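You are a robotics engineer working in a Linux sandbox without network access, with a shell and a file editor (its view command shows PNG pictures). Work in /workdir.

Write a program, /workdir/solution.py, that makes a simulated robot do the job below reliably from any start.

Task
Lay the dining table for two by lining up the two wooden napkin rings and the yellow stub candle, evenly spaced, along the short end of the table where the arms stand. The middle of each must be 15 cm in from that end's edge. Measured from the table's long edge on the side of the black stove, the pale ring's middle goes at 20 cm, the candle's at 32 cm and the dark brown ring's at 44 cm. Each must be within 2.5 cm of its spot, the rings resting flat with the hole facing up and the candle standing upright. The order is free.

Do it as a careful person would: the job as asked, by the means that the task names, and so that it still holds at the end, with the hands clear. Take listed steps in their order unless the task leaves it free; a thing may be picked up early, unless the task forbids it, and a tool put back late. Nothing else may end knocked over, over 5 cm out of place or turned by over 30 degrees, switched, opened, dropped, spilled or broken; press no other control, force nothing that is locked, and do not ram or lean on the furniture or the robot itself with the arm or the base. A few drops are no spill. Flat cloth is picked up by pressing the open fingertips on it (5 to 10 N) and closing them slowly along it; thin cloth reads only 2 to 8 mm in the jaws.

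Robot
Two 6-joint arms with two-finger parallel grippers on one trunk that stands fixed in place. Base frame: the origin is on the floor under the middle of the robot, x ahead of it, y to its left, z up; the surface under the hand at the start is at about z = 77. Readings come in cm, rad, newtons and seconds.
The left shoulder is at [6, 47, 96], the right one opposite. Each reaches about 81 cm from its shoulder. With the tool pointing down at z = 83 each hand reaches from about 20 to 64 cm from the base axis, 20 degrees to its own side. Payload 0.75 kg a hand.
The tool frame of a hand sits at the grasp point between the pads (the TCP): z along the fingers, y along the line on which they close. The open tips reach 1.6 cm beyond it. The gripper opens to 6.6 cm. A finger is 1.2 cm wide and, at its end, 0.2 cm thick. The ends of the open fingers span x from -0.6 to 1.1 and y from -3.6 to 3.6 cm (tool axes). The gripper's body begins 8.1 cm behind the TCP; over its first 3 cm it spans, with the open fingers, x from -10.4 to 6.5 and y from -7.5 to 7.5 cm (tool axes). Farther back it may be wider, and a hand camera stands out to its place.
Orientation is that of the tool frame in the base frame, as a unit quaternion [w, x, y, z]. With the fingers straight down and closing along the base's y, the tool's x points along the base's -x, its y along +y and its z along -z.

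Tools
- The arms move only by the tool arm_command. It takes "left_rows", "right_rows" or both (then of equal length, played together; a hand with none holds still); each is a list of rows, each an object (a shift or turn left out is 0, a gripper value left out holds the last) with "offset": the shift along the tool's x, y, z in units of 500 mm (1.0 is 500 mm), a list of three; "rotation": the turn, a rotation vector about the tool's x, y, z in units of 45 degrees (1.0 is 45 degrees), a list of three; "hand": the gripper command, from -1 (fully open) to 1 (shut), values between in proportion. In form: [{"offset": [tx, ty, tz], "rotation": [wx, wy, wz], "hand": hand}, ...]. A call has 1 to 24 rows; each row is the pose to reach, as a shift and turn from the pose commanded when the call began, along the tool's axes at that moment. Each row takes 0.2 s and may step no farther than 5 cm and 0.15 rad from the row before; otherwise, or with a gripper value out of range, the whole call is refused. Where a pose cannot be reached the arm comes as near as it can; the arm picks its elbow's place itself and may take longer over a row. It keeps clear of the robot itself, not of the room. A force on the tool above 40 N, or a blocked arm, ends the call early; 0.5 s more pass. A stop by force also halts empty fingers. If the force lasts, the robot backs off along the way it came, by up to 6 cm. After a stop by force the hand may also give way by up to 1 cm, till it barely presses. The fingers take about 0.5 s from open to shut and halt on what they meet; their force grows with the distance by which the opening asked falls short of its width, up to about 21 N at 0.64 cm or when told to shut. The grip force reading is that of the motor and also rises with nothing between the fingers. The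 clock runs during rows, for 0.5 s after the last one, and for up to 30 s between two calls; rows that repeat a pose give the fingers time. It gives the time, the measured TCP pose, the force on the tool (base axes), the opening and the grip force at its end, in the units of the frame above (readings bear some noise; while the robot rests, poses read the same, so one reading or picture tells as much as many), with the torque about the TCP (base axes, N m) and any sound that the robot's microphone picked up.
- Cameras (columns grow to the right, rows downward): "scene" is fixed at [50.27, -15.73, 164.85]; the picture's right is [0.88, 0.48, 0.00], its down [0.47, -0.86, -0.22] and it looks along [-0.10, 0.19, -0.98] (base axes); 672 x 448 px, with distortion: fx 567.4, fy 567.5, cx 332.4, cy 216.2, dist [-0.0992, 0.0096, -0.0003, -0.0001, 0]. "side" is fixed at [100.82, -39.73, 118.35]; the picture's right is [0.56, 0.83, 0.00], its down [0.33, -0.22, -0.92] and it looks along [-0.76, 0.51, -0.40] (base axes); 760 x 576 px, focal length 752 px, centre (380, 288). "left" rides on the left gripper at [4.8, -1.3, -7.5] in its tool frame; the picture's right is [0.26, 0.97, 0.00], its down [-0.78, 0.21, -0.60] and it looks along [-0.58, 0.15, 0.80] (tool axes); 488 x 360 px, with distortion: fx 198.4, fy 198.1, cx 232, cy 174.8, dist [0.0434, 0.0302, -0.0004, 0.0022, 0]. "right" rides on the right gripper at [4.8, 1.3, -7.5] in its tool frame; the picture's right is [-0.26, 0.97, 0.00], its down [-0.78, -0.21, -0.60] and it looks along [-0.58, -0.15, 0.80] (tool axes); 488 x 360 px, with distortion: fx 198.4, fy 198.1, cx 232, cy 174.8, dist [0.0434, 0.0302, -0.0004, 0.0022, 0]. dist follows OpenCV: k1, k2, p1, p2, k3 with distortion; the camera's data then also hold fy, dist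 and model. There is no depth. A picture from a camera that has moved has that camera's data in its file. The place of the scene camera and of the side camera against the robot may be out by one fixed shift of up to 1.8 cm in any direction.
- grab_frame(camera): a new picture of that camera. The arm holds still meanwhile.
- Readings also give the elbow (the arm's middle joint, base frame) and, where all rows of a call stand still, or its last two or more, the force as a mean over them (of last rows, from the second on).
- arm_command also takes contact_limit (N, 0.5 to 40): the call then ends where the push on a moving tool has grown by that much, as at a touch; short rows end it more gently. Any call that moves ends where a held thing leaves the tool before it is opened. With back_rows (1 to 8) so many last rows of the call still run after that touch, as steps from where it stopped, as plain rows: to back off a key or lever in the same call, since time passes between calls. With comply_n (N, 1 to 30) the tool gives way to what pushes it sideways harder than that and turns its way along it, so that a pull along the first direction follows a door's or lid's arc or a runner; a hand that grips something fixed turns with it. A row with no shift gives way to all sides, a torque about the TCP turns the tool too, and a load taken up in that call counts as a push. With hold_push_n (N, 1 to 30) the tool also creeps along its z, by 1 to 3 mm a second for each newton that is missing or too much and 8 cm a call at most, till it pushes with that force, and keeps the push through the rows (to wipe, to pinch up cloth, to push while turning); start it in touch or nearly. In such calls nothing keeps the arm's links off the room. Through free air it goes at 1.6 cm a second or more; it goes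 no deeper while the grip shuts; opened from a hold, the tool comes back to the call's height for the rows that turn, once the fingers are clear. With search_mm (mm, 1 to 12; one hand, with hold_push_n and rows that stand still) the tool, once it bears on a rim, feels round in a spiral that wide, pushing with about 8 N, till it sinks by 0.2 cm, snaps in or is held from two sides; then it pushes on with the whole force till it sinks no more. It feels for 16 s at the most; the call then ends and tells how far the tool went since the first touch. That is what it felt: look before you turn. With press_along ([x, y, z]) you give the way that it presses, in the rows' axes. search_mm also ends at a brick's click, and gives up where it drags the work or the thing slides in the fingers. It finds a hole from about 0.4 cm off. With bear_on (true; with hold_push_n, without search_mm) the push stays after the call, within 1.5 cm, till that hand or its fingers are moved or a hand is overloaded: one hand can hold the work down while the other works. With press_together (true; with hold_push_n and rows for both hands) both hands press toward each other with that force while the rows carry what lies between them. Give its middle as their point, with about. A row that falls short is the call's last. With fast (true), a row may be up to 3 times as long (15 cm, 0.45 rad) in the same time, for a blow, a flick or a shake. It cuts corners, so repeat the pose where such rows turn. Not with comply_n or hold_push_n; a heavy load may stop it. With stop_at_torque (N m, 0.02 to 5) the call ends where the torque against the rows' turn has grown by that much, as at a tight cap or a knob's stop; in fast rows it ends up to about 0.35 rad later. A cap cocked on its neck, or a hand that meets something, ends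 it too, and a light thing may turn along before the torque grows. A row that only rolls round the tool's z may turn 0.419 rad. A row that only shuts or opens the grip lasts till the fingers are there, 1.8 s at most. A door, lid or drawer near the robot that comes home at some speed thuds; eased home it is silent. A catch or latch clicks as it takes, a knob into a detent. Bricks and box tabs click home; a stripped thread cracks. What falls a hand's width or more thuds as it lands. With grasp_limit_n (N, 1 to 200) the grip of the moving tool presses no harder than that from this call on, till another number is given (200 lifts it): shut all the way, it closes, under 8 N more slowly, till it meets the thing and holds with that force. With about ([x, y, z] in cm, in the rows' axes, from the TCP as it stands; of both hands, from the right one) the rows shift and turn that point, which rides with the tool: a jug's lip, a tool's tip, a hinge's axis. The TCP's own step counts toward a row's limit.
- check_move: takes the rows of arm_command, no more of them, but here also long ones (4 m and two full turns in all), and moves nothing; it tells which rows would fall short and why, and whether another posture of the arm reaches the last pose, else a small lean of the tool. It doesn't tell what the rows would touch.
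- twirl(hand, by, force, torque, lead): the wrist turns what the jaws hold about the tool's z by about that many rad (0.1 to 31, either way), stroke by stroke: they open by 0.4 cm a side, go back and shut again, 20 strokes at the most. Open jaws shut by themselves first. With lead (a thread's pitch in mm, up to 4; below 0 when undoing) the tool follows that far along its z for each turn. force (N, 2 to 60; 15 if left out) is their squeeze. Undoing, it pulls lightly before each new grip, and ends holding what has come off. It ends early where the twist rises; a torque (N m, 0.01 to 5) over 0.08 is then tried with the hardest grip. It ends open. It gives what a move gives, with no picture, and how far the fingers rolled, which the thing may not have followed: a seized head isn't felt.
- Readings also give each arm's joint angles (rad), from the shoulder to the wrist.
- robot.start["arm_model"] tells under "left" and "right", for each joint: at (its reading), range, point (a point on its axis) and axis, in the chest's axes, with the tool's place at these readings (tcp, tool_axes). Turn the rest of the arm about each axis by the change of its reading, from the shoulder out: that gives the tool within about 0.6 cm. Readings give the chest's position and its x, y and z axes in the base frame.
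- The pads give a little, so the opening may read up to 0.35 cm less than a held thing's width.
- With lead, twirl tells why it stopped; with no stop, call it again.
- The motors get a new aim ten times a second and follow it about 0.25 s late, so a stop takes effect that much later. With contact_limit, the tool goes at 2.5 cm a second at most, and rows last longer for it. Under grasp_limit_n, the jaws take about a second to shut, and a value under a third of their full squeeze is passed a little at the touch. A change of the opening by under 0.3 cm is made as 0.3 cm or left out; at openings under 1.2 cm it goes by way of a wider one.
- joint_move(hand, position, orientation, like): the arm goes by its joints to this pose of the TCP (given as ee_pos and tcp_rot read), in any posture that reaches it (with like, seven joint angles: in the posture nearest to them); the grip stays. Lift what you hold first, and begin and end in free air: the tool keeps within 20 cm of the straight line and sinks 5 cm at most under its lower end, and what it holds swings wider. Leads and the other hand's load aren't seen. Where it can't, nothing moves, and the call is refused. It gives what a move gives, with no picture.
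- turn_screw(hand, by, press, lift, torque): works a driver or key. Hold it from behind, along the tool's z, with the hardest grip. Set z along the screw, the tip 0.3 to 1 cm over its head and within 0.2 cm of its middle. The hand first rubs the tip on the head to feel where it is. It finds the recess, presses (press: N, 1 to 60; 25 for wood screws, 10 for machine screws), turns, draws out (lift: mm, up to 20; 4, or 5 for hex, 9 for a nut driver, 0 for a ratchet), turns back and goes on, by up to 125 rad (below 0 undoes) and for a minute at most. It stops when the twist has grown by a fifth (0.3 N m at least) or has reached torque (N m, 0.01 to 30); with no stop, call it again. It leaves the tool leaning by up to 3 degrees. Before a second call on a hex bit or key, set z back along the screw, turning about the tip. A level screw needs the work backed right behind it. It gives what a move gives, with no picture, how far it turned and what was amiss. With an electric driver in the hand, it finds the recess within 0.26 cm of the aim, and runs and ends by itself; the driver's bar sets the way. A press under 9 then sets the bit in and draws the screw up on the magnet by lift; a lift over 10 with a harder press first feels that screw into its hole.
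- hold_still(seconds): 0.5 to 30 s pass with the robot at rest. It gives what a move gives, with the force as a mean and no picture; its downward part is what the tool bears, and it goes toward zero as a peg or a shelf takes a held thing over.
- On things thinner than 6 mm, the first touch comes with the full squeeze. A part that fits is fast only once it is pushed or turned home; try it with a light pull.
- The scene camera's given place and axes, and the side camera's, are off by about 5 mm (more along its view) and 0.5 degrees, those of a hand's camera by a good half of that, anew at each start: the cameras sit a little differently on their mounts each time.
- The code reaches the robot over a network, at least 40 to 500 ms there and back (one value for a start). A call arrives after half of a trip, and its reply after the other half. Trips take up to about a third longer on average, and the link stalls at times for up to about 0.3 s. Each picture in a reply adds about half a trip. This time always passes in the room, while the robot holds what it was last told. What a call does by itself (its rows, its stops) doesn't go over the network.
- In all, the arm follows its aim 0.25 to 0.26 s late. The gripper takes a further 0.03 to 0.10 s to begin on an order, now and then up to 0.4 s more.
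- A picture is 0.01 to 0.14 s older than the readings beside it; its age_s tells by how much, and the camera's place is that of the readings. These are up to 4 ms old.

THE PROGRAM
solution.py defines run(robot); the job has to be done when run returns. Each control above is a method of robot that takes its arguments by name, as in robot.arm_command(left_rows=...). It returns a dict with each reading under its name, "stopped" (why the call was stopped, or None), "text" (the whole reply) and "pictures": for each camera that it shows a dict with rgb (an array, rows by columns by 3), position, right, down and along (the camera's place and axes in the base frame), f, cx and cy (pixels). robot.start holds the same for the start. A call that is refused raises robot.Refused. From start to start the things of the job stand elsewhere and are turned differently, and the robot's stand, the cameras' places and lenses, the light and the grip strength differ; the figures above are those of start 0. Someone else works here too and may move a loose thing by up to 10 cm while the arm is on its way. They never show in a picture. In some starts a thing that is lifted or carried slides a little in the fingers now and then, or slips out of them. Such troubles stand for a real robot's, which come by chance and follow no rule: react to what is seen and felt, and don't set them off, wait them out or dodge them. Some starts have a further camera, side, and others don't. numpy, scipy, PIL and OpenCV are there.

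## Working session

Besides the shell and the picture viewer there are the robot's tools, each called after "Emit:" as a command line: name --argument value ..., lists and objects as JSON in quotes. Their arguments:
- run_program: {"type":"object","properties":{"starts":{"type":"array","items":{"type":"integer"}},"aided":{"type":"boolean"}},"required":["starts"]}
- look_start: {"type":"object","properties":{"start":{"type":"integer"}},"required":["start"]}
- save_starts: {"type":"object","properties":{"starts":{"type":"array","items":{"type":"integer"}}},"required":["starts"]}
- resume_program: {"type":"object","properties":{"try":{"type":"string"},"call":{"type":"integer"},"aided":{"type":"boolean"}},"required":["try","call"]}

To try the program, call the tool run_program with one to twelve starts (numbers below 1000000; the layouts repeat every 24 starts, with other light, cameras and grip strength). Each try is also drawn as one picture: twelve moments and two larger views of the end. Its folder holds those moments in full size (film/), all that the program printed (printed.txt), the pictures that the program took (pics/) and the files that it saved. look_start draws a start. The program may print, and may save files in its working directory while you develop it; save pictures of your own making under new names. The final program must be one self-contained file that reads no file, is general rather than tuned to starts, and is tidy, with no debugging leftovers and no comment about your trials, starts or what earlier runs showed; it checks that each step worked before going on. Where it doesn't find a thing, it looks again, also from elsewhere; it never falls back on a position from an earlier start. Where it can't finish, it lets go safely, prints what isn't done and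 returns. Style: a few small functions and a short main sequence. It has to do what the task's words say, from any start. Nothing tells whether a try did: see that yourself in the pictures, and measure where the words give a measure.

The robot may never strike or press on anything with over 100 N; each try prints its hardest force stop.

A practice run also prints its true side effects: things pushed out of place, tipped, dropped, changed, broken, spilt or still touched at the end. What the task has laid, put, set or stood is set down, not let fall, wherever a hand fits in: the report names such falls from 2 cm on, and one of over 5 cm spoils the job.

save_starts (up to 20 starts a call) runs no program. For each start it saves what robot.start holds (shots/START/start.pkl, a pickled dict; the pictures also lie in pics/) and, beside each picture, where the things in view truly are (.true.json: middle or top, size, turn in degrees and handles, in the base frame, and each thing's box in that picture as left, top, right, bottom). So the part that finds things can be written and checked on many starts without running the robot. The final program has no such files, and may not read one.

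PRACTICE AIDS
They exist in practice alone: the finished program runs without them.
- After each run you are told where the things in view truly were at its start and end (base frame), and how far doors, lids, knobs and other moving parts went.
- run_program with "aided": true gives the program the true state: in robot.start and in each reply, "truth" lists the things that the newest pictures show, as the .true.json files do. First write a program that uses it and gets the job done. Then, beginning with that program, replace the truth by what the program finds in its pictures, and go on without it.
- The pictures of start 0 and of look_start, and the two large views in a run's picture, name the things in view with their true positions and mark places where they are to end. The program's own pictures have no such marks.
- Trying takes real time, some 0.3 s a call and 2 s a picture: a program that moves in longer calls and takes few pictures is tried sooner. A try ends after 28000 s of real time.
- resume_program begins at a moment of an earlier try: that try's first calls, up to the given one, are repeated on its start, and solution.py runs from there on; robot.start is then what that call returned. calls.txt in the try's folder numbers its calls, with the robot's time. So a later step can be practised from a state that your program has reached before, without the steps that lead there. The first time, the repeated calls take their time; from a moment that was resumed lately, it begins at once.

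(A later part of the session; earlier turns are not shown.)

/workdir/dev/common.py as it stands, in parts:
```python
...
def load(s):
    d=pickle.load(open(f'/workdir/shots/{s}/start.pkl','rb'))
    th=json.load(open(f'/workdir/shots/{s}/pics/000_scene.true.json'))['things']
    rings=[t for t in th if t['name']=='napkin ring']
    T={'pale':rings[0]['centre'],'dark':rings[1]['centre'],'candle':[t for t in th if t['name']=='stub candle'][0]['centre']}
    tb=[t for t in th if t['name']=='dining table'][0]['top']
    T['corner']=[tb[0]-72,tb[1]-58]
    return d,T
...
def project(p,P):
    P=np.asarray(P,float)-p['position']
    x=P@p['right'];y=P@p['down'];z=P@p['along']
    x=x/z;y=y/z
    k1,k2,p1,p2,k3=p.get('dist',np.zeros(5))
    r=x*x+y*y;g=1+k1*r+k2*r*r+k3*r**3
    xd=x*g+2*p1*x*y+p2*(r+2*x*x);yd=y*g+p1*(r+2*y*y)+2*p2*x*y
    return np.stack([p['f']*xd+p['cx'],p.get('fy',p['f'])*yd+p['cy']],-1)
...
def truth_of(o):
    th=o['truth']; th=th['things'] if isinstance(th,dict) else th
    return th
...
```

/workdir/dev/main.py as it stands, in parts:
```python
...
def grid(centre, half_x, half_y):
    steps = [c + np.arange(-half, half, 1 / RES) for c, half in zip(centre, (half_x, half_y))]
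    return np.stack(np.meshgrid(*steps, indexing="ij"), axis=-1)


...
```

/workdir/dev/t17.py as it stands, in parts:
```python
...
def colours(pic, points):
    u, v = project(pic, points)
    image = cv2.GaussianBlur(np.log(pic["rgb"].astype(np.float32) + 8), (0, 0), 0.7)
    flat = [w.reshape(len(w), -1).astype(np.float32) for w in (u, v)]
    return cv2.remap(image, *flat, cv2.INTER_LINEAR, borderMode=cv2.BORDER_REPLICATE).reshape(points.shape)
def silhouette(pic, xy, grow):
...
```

View /workdir/dev/m1.png

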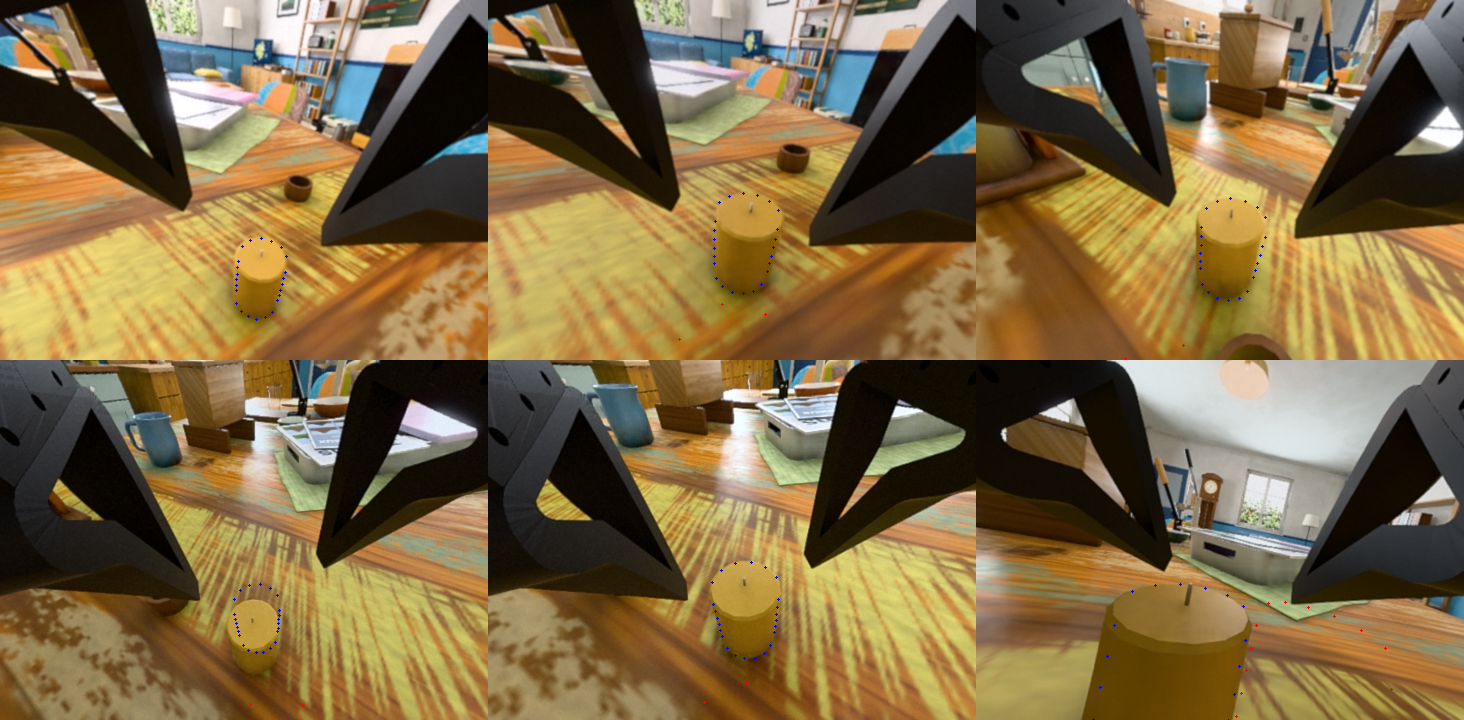

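```bash
cd /workdir/dev; cut -c1-230 ../runs/008_start15/dbg.txt | sed -n 28,60p; python3 - <<'EOF'
from common import *
log=pickle.load(open('/workdir/runs/008_start15/log.pkl','rb'))
for i,(n,k,o) in enumerate(log):
    if 39<i<52 and 'truth' in o: print(i,n,[t['centre'] for t in truth_of(o) if t['name']=='stub candle'], o.get('left_ee_pos'))
EOF
```

```text
   [43.0] right aim [  9.2 -18.6 104.4] err [ 0.28 -0.26 -0.21] rot [ 0.  -0.8 -0.5] F [-0.2, -9.6, -7.9] op 6.58 j [-0.04  1.52 -0.03] None
things {'pale ring': [48.1, -20.9], 'candle': [67.8, 5.9], 'dark ring': [60.7, -13.8]} {'pale ring': 0.51, 'candle': 24.18, 'dark ring': 21.45}
plan 0.8 right dark ring [31. 30.] [50. 30.] [54. -5.]
   [48.3] right aim [ 56.5 -15.4  87.2] err [-0.16  0.39  0.7 ] rot [ 0.3 -0.2  0.3] F [3.6, 3.2, 5.6] op 6.58 j [-0.02  0.63 -0.02] None
   right calibrated True [-0.18 -1.06  0.63] [ 1.8  1.  -2.4]
   refound [ 60.74 -13.78] [ 0.11 -0.07]
   [50.7] right aim [ 58.7 -14.2  82.8] err [-0.29  0.02  0.19] rot [-0.2  0.6  0.2] F [-16.4, -10.2, 2.7] op 6.58 j [-0.03  0.61 -0.02] None
   right calibrated True [-0.15 -1.08  0.55] [ 2.1  0.9 -2.6]
   refound [ 60.85 -13.85] [-0.03 -0.02]
   [52.8] right aim [ 60.8 -12.9  78.6] err [-0.13  0.13  0.26] rot [0.3 0.1 0.1] F [-20.0, -12.9, 4.3] op 6.58 j [-0.03  0.6  -0.02] None
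   [53.7] right aim [ 60.9 -13.   78.4] err [-0.17  0.27  0.48] rot [ 0.3 -0.   0.1] F [-21.1, -12.7, 7.2] op 6.58 j [-0.03  0.6  -0.02] None
   [55.7] right aim [ 60.9 -13.   78.4] err [-0.07  0.4   0.48] rot [ 0.4 -0.2 -0.1] F [-14.5, -8.3, 6.6] op 4.45 j [-0.03  0.6  -0.01] None
   [57.2] right aim [ 60.7 -12.8  83.1] err [-0.51 -0.18 -2.53] rot [-1.2  2.2 -0. ] F [-2.2, -1.0, -8.7] op 4.45 j [-0.03  0.7  -0.02] None
   [60.4] right aim [48.2  4.5 83.1] err [ 0.23 -0.1   0.29] rot [-0.  -0.1 -0.2] F [-17.4, -22.4, 0.7] op 4.45 j [-0.02  0.81 -0.03] None
   right calibrated True [-0.26 -0.97  0.49] [ 1.4  1.4 -2.7]
   [62.8] right aim [48.3  4.4 78.5] err [0.13 0.18 0.75] rot [ 0.1 -0.3 -0. ] F [4.8, 4.6, 4.5] op 4.45 j [-0.02  0.7  -0.03] None
   [63.7] right aim [48.2  4.2 77.9] err [0.2  0.24 1.  ] rot [ 0.3 -0.4  0.1] F [5.7, 6.7, 7.6] op 4.42 j [-0.02  0.68 -0.03] None
   [65.0] right aim [48.2  4.2 77.9] err [ 0.68 -0.12  1.  ] rot [ 0.2 -0.6 -0.4] F [10.3, 8.3, 8.8] op 6.52 j [-0.02  0.68 -0.04] None
   [67.7] right aim [45.1  0.6 94.2] err [ 0.05 -0.05 -2.39] rot [-1.7  1.4 -0.1] F [-0.6, -1.6, -8.8] op 6.61 j [-0.02  0.87 -0.03] None
   [70.9] right aim [  9.3 -18.8 104.5] err [ 0.34  0.01 -0.11] rot [-0.2 -0.9 -0.2] F [2.4, 10.7, 2.2] op 6.61 j [-0.04  1.52 -0.03] None
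things {'pale ring': [48.1, -20.8], 'candle': [67.8, 5.8], 'dark ring': [38.9, 51.5]} {'pale ring': 0.49, 'candle': 24.17, 'dark ring': 48.76}
plan 9.4 left candle [-14.  50.] [-83.  50.] [54. -6.]
   [76.6] left aim [59.9  8.5 86.3] err [ 0.02 -0.05  0.87] rot [-0.4 -0.2  0.1] F [3.0, -4.2, 4.7] op 6.61 j [-0.86  0.4   1.11] None
   left calibrated True [ 0.06 -0.63  0.14] [-1.7  0.1  2. ]
   refound [67.78  5.84] [-1.78  0.69]
   [78.4] left aim [61.8  8.2 83.6] err [-0.16 -0.04  0.33] rot [-0.4  0.3 -0.2] F [-16.9, 15.2, 4.3] op 6.61 j [-0.87  0.44  1.09] None
   left calibrated False [ 0.06 -0.63  0.14] [-1.7  0.1  2. ]
   refound [66.    6.52] None
the candle is no longer where it was seen
   [79.8] left aim [61.8  8.2 83.6] err [-0.1  -0.01  0.33] rot [-0.4  0.3 -0.2] F [-15.1, 14.1, 4.8] op 6.61 j [-0.87  0.44  1.09] None
   [82.4] left aim [54.4 10.  97. ] err [-0.17  0.39 -2.31] rot [1.3 1.8 0.1] F [-0.2, 1.0, -8.6] op 6.61 j [-0.78  0.57  1.01] None
   [85.8] left aim [  8.9  20.4 104.9] err [ 0.05  0.12 -0.41] rot [ 0.8 -0.9  0.2] F [0.1, 0.0, -9.5] op 6.61 j [-0.02  1.55 -0.02] None
things {'pale ring': [48.2, -20.9], 'candle': [59.2, 8.7], 'dark ring': [38.9, 51.8]} {'pale ring': 0.51, 'candle': 20.3, 'dark ring': 49.02}
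40 arm_command [[67.2, 6.3, 79.7]] [8.98, 20.58, 104.26]
41 arm_command [[67.2, 6.3, 79.7]] [8.98, 20.58, 104.26]
42 grab_frame [[67.2, 6.3, 79.7]] None
43 arm_command [[67.2, 6.3, 79.7]] [59.95, 8.42, 87.22]
44 grab_frame [[64.5, 7.2, 79.7]] None
45 arm_command [[58.7, 9.2, 79.7]] [61.69, 8.11, 83.93]
46 grab_frame [[58.7, 9.2, 79.7]] None
47 arm_command [[58.7, 9.2, 79.7]] [61.75, 8.14, 83.93]
48 arm_command [[58.7, 9.2, 79.7]] [54.24, 10.35, 94.72]
49 arm_command [[58.7, 9.2, 79.7]] [8.99, 20.5, 104.45]
50 grab_frame [[58.7, 9.2, 79.7]] None
51 arm_command [[58.7, 9.2, 79.7]] [52.77, 11.06, 89.23]
```

```bash
cd /workdir/dev; cat > t20.py <<'EOF'
from t17 import *
def inpic(pic,xy):
    u,v=project(pic,silhouette(pic,xy,0)); r,c=pic['rgb'].shape[:2]
    return ((u>0)&(u<c)&(v>0)&(v<r)).mean(-1)>0.9
def variants(pic,xy):
    core, inner, outer = (colours(pic, silhouette(pic, xy, g)) for g in (-0.7,-0.2, 0.2))
    def chroma(c): return np.stack([c[...,0]-c[...,1],0.4*(c[...,1]-c[...,2]),0.25*c[...,1]],-1)
    edge=np.linalg.norm(chroma(inner-outer),axis=-1); flat=np.linalg.norm(chroma(inner-core),axis=-1)
    rg=inner[...,0]-inner[...,1]; m=np.median(rg,axis=-1); gb=np.median(inner[...,1]-inner[...,2],axis=-1)
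    even=np.abs(rg-m[...,None])
    ok=inpic(pic,xy)&(m>0.12)&(m<0.55)&(gb>0.8)
    a=(edge/(edge+2*flat+even+0.03)).mean(-1)
    b=(edge/(edge+flat+2*even+0.03)).mean(-1)
    c=np.minimum(edge,0.2).mean(-1)/(np.minimum(flat,0.15).mean(-1)+np.minimum(even,0.15).mean(-1)+0.02)
    d=np.minimum(edge,0.15).mean(-1)/(np.minimum(flat,0.1).mean(-1)+np.minimum(even,0.1).mean(-1)+0.04)
    return [s*ok for s in (a,b,c,d)]
if __name__=='__main__':
  D=[o for o in pickle.load(open('close.pkl','rb')) if o['name']=='stub candle' and 3.5<o['dist']<12.5 and not o['tag'].startswith(('start0:5','start0:6','start0:7','start0:8','start28:7','start28:1','start15:46'))]
  R=[]
  for o in D:
    xy=grid(o['place'],9,9); d=np.linalg.norm(xy-o['place'],axis=-1); row=[]
    for sc in variants(o['pic'],xy):
        s=sc*(d<1.6); i=np.unravel_index(s.argmax(),s.shape); row.append((s.max(),(sc*(d>3.5)).max(),d[i]))
    R.append(row)
  R=np.array(R)
  for k in range(4): print(np.sort(R[:,k,0])[:6].round(2),np.median(R[:,k,0]).round(2),np.sort(R[:,k,1])[::-1][:6].round(2),np.median(R[:,k,1]).round(2),np.sort(R[:,k,2])[::-1][:6].round(1))
EOF
python3 t20.py
```

```text
[0.49 0.49 0.5  0.5  0.51 0.51] 0.57 [0.49 0.48 0.47 0.46 0.45 0.45] 0.34 [1.2 1.2 0.8 0.7 0.4 0.4]
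[0.49 0.5  0.5  0.51 0.52 0.53] 0.59 [0.52 0.52 0.5  0.49 0.49 0.48] 0.37 [1.2 0.9 0.8 0.4 0.4 0.4]
[1.09 1.22 1.23 1.24 1.24 1.25] 1.41 [1.26 1.15 1.03 1.   0.98 0.97] 0.77 [1.4 1.2 0.8 0.8 0.7 0.7]
[0.92 0.94 0.95 0.96 0.96 0.96] 1.04 [0.89 0.85 0.81 0.8  0.79 0.78] 0.65 [1.3 1.2 1.1 0.8 0.7 0.6]
```

```bash
cd /workdir/dev; cut -c1-200 ../runs/008_start26/dbg.txt | awk '/^plan.*candle/{p=1} p' | head -75
```

```text
plan 9.8 left candle [22. 55.] [-16.  55.] [47. -1.]
   [86.1] left aim [55.3 12.1 85.9] err [ 0.09 -0.23  0.71] rot [-1.1 -0.2  0.2] F [2.0, -4.4, 5.1] op 6.61 j [-1.11  1.08  1.92] None
   left calibrated True [0.59 1.68 0.5 ] [3.8 0.9 1.2]
   refound [63.62 16.93] [0.05 0.19]
   [88.0] left aim [58.9 13.7 82.9] err [-0.2  -0.16  0.34] rot [-0.4  0.2  0.4] F [-15.6, 15.6, 6.1] op 6.61 j [-1.13  0.94  1.87] None
   left calibrated False [0.59 1.68 0.5 ] [3.8 0.9 1.2]
   refound [63.67 17.11] None
the candle is no longer where it was seen
   [89.1] left aim [58.9 13.7 82.9] err [-0.16 -0.18  0.34] rot [-0.5  0.1  0.4] F [-14.9, 13.0, 4.9] op 6.61 j [-1.13  0.94  1.87] None
   [91.5] left aim [51.3 10.6 95.6] err [-0.14  0.27 -2.15] rot [1.5 1.1 0.3] F [-0.4, 2.2, -8.4] op 6.61 j [-1.02  1.15  1.76] None
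   [95.8] left aim [  8.4  18.  104.5] err [ 0.36 -0.01 -0.83] rot [ 0.8 -1.   0.6] F [1.0, -1.1, -9.2] op 6.61 j [-0.03  1.42  0.03] None
things {'pale ring': [42.1, -19.2], 'candle': [63.6, 16.9], 'dark ring': [32.6, 54.1]} {'pale ring': 0.46, 'candle': 32.11, 'dark ring': 50.43}
plan 10.6 left candle [22. 55.] [-16.  55.] [49. -3.]
   [101.5] left aim [55.1 12.  85.7] err [-0.09 -0.19  0.62] rot [-0.8 -0.2  0.2] F [0.9, -2.6, 4.6] op 6.61 j [-1.12  1.    1.91] None
   left calibrated True [0.78 1.46 0.53] [4.2 1.  1.6]
   refound [63.62 16.93] [ 0.06 -0.03]
   [103.3] left aim [58.7 13.7 82.8] err [-0.25 -0.18  0.17] rot [-0.6  0.3  0.4] F [-15.5, 14.9, 5.1] op 6.61 j [-1.14  0.93  1.9 ] None
   left calibrated False [0.78 1.46 0.53] [4.2 1.  1.6]
   refound [63.68 16.9 ] None
   [105.1] left aim [62.5 15.3 80. ] err [-0.41 -0.19  0.38] rot [-0.5  0.2  0.3] F [-18.1, 15.1, 6.9] op 6.61 j [-1.15  0.88  1.85] None
   [105.9] left aim [62.9 15.4 79.6] err [-0.3  -0.2   0.35] rot [-0.5  0.1  0.3] F [-18.7, 15.1, 5.9] op 6.61 j [-1.14  0.87  1.84] None
   [107.1] left aim [62.9 15.4 79.6] err [-0.21 -0.32  0.32] rot [-0.4  0.2  0.1] F [-19.6, 16.4, 6.6] op 3.89 j [-1.14  0.87  1.83] None
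   [108.7] left aim [62.5 15.3 84.5] err [-0.21  0.18 -2.32] rot [0.9 1.6 0.4] F [20.7, -15.8, -10.8] op 3.89 j [-1.09  0.91  1.76] None
   [112.8] left aim [41.4 -8.7 84.5] err [ 0.17  0.51 -2.14] rot [1.9 0.9 0.9] F [7.5, -19.1, -8.8] op 3.89 j [-1.24  0.73  1.77] None
   left calibrated False [0.78 1.46 0.53] [4.2 1.  1.6]
   [114.7] left aim [41.4 -8.7 79.9] err [0.19 0.24 0.43] rot [0.1 0.2 0.3] F [-8.0, 18.0, 7.7] op 3.89 j [-1.32  0.7   1.88] None
   [115.4] left aim [41.3 -8.9 79.5] err [0.46 0.18 0.83] rot [-0.2 -0.1  0.1] F [-7.0, 21.3, 9.9] op 3.89 j [-1.33  0.7   1.88] None
   [116.2] left aim [41.  -8.9 79.1] err [0.69 0.04 1.22] rot [-0.3 -0.3  0.2] F [-2.9, 14.3, 9.9] op 3.89 j [-1.34  0.71  1.89] None
   [116.9] left aim [40.8 -8.7 78.7] err [ 0.86 -0.17  1.59] rot [-0.8 -0.7  0.4] F [3.9, -4.0, 5.8] op 3.89 j [-1.35  0.71  1.91] None
   [118.0] left aim [40.8 -8.7 78.7] err [ 0.37 -0.19  0.9 ] rot [-0.7 -0.3  0.5] F [2.4, -5.0, 4.5] op 6.61 j [-1.35  0.71  1.92] None
   [120.6] left aim [33.6 -6.4 92.6] err [ 0.2   0.45 -2.23] rot [2.1 0.4 0.3] F [0.4, 2.5, -9.1] op 6.61 j [-1.21  0.84  1.8 ] None
   [124.0] left aim [  8.2  18.3 104.5] err [ 0.36 -0.2  -0.45] rot [ 0.3 -0.9  0.6] F [1.0, -5.6, -3.2] op 6.61 j [-0.03  1.42  0.02] None
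things {'pale ring': [42.1, -19.2], 'candle': [44.3, -8.1], 'dark ring': [32.6, 54.1]} {'pale ring': 0.46, 'candle': 1.86, 'dark ring': 50.43}
plan 0.1 right candle [45. 10.] [47. 10.] [43. -8.]
   [128.3] right aim [ 44.  -10.6  90.2] err [0.07 0.23 1.04] rot [ 0.5 -0.3  0.1] F [2.8, 1.5, 6.0] op 6.58 j [-0.01  1.16 -0.01] None
   right calibrated True [-0.95  0.34  0.63] [ 0.4 -0.8 -0.2]
   refound [44.31 -8.09] [-0.21  0.04]
   [130.4] right aim [44.4 -9.1 85. ] err [ 0.04 -0.08  0.7 ] rot [ 0.2 -0.5 -0.2] F [-6.3, -7.9, 3.5] op 6.58 j [ 0.01  1.03 -0.02] None
   [131.2] right aim [44.4 -9.  84.4] err [0.15 0.06 1.03] rot [ 0.5 -0.7 -0.1] F [0.9, 1.1, 5.7] op 6.58 j [ 0.01  1.01 -0.02] None
   right calibrated True [-1.03  0.31  0.59] [ 0.5 -0.8 -0.1]
   refound [44.1  -8.05] None
the candle is no longer where it was seen
   [132.4] right aim [44.4 -9.  84.4] err [0.11 0.06 0.88] rot [ 0.4 -0.5 -0.1] F [-0.7, -1.5, 5.1] op 6.58 j [ 0.01  1.01 -0.02] None
   [135.0] right aim [ 43.2 -10.3 101.9] err [-0.1   0.1  -1.87] rot [-1.3  1.4  0.2] F [0.6, 2.8, -7.7] op 6.58 j [ 0.01  1.46 -0.02] None
   [137.6] right aim [ 10.  -20.1 104.4] err [ 0.23  0.13 -0.27] rot [-0.3 -0.7 -0.3] F [3.0, 13.2, 2.7] op 6.58 j [-0.    1.5  -0.04] None
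things {'pale ring': [42.1, -19.2], 'candle': [44.3, -8.1], 'dark ring': [32.6, 54.1]} {'pale ring': 0.46, 'candle': 1.85, 'dark ring': 50.44}
plan 0.1 right candle [45. 10.] [47. 10.] [43. -8.]
   [142.0] right aim [44.1 -9.7 90. ] err [-0.03 -0.1   0.77] rot [ 0.5 -0.5  0.1] F [2.6, 2.0, 5.4] op 6.58 j [ 0.01  1.13 -0.03] None
   right calibrated True [-0.98  0.4   0.65] [ 0.3 -0.8 -0.3]
   refound [44.3  -8.07] [-0.19  0.08]
   [144.2] right aim [44.4 -9.1 85. ] err [0.07 0.13 0.96] rot [ 0.3 -0.4  0.1] F [1.6, 1.1, 4.9] op 6.58 j [ 0.01  1.03 -0.03] None
   [144.9] right aim [44.4 -9.2 84.1] err [0.08 0.19 0.95] rot [ 0.4 -0.5  0.1] F [1.9, 1.0, 6.4] op 6.58 j [ 0.01  1.01 -0.03] None
   right calibrated True [-1.    0.33  0.58] [ 0.5 -0.7 -0.1]
   refound [44.11 -7.99] None
   [146.8] right aim [45.  -8.4 80.1] err [-0.17 -0.19  0.4 ] rot [0.  0.2 0.1] F [-12.6, -11.6, 3.5] op 6.58 j [ 0.01  0.94 -0.03] None
   [147.5] right aim [45.2 -8.2 79.7] err [-0.09 -0.12  0.38] rot [0.1 0.1 0.1] F [-11.9, -12.0, 3.3] op 6.58 j [ 0.01  0.94 -0.03] None
   [149.2] right aim [45.2 -8.2 79.7] err [-0.04 -0.01  0.41] rot [ 0.1  0.  -0.1] F [-8.0, -7.8, 3.6] op 3.95 j [ 0.01  0.94 -0.02] None
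   [150.8] right aim [45.2 -8.5 84.6] err [-0.51 -0.16 -2.37] rot [-1.6  1.8 -0.1] F [-0.3, 1.1, -9.8] op 4.0 j [ 0.01  1.04 -0.02] None
   [151.8] right aim [43.5 -7.7 84.6] err [-0.15 -0.2  -1.92] rot [-1.4  1.7 -0.3] F [16.2, 16.9, -6.5] op 3.92 j [ 0.01  1.03 -0.02] None
   right calibrated True [-1.04  0.4   0.49] [ 0.4 -1.  -0.2]
   [153.8] right aim [43.6 -7.8 80.1] err [0.37 0.56 2.15] rot [ 1.2 -1.1 -0.2] F [1.3, 0.5, 20.9] op 3.89 j [ 0.01  0.94 -0.03] None
   [154.9] right aim [43.2 -8.3 78.6] err [0.83 1.11 3.63] rot [ 2.7 -2.3 -0.2] F [3.0, 5.2, 31.4] op 3.89 j [ 0.02  0.89 -0.03] None
   [155.7] right aim [42.8 -8.9 78.6] err [1.24 1.63 3.62] rot [ 3.6 -3.2 -0.3] F [12.7, 14.8, 24.7] op 3.89 j [ 0.02  0.85 -0.03] None
   [156.4] right aim [42.4 -9.3 78.6] err [1.49 1.86 3.64] rot [ 4.2 -3.6 -0.3] F [19.0, 19.9, 22.6] op 3.89 j [ 0.02  0.82 -0.04] None
   [157.6] right aim [42.4 -9.3 78.6] err [0.3  0.44 0.74] rot [ 1.  -0.7 -0.3] F [-0.1, 0.4, 3.6] op 6.61 j [ 0.02  0.83 -0.04] None
   [160.1] right aim [42.4 -9.1 96.9] err [-0.17 -0.02 -1.84] rot [-1.2  1.6 -0. ] F [1.7, 1.2, -8.6] op 6.61 j [ 0.02  1.31 -0.03] None
   [163.0] right aim [ 10.  -20.2 104.5] err [ 0.12  0.33 -0.45] rot [-0.2 -0.7 -0. ] F [1.5, 12.9, 2.9] op 6.61 j [ 0.    1.5  -0.05] None
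things {'pale ring': [42.1, -19.2], 'candle': [43.6, -6.9], 'dark ring': [32.5, 54.1]} {'pale ring': 0.46, 'candle': 1.04, 'dark ring': 50.47}
plan 0.1 right candle [47. 10.] [47. 10.] [43. -7.]
   [167.3] right aim [43.3 -8.7 90. ] err [0.   0.07 0.71] rot [ 0.7 -0.3  0.1] F [1.3, 1.5, 6.0] op 6.61 j [ 0.02  1.14 -0.04] None
   right calibrated True [-0.96  0.35  0.61] [ 0.4 -0.9 -0.1]
   refound [43.56 -6.94] [-0.19 -0.02]
   [169.4] right aim [43.7 -8.  85. ] err [0.31 0.03 0.84] rot [ 0.7 -0.4  0.2] F [2.4, 2.2, 6.5] op 6.61 j [ 0.02  1.03 -0.04] None
   [170.2] right aim [43.4 -8.  84.3] err [0.36 0.06 0.82] rot [ 0.6 -0.5  0.2] F [3.0, 1.2, 5.2] op 6.61 j [ 0.01  1.01 -0.03] None
   right calibrated True [-1.14  0.38  0.61] [ 0.4 -0.8 -0.3]
```

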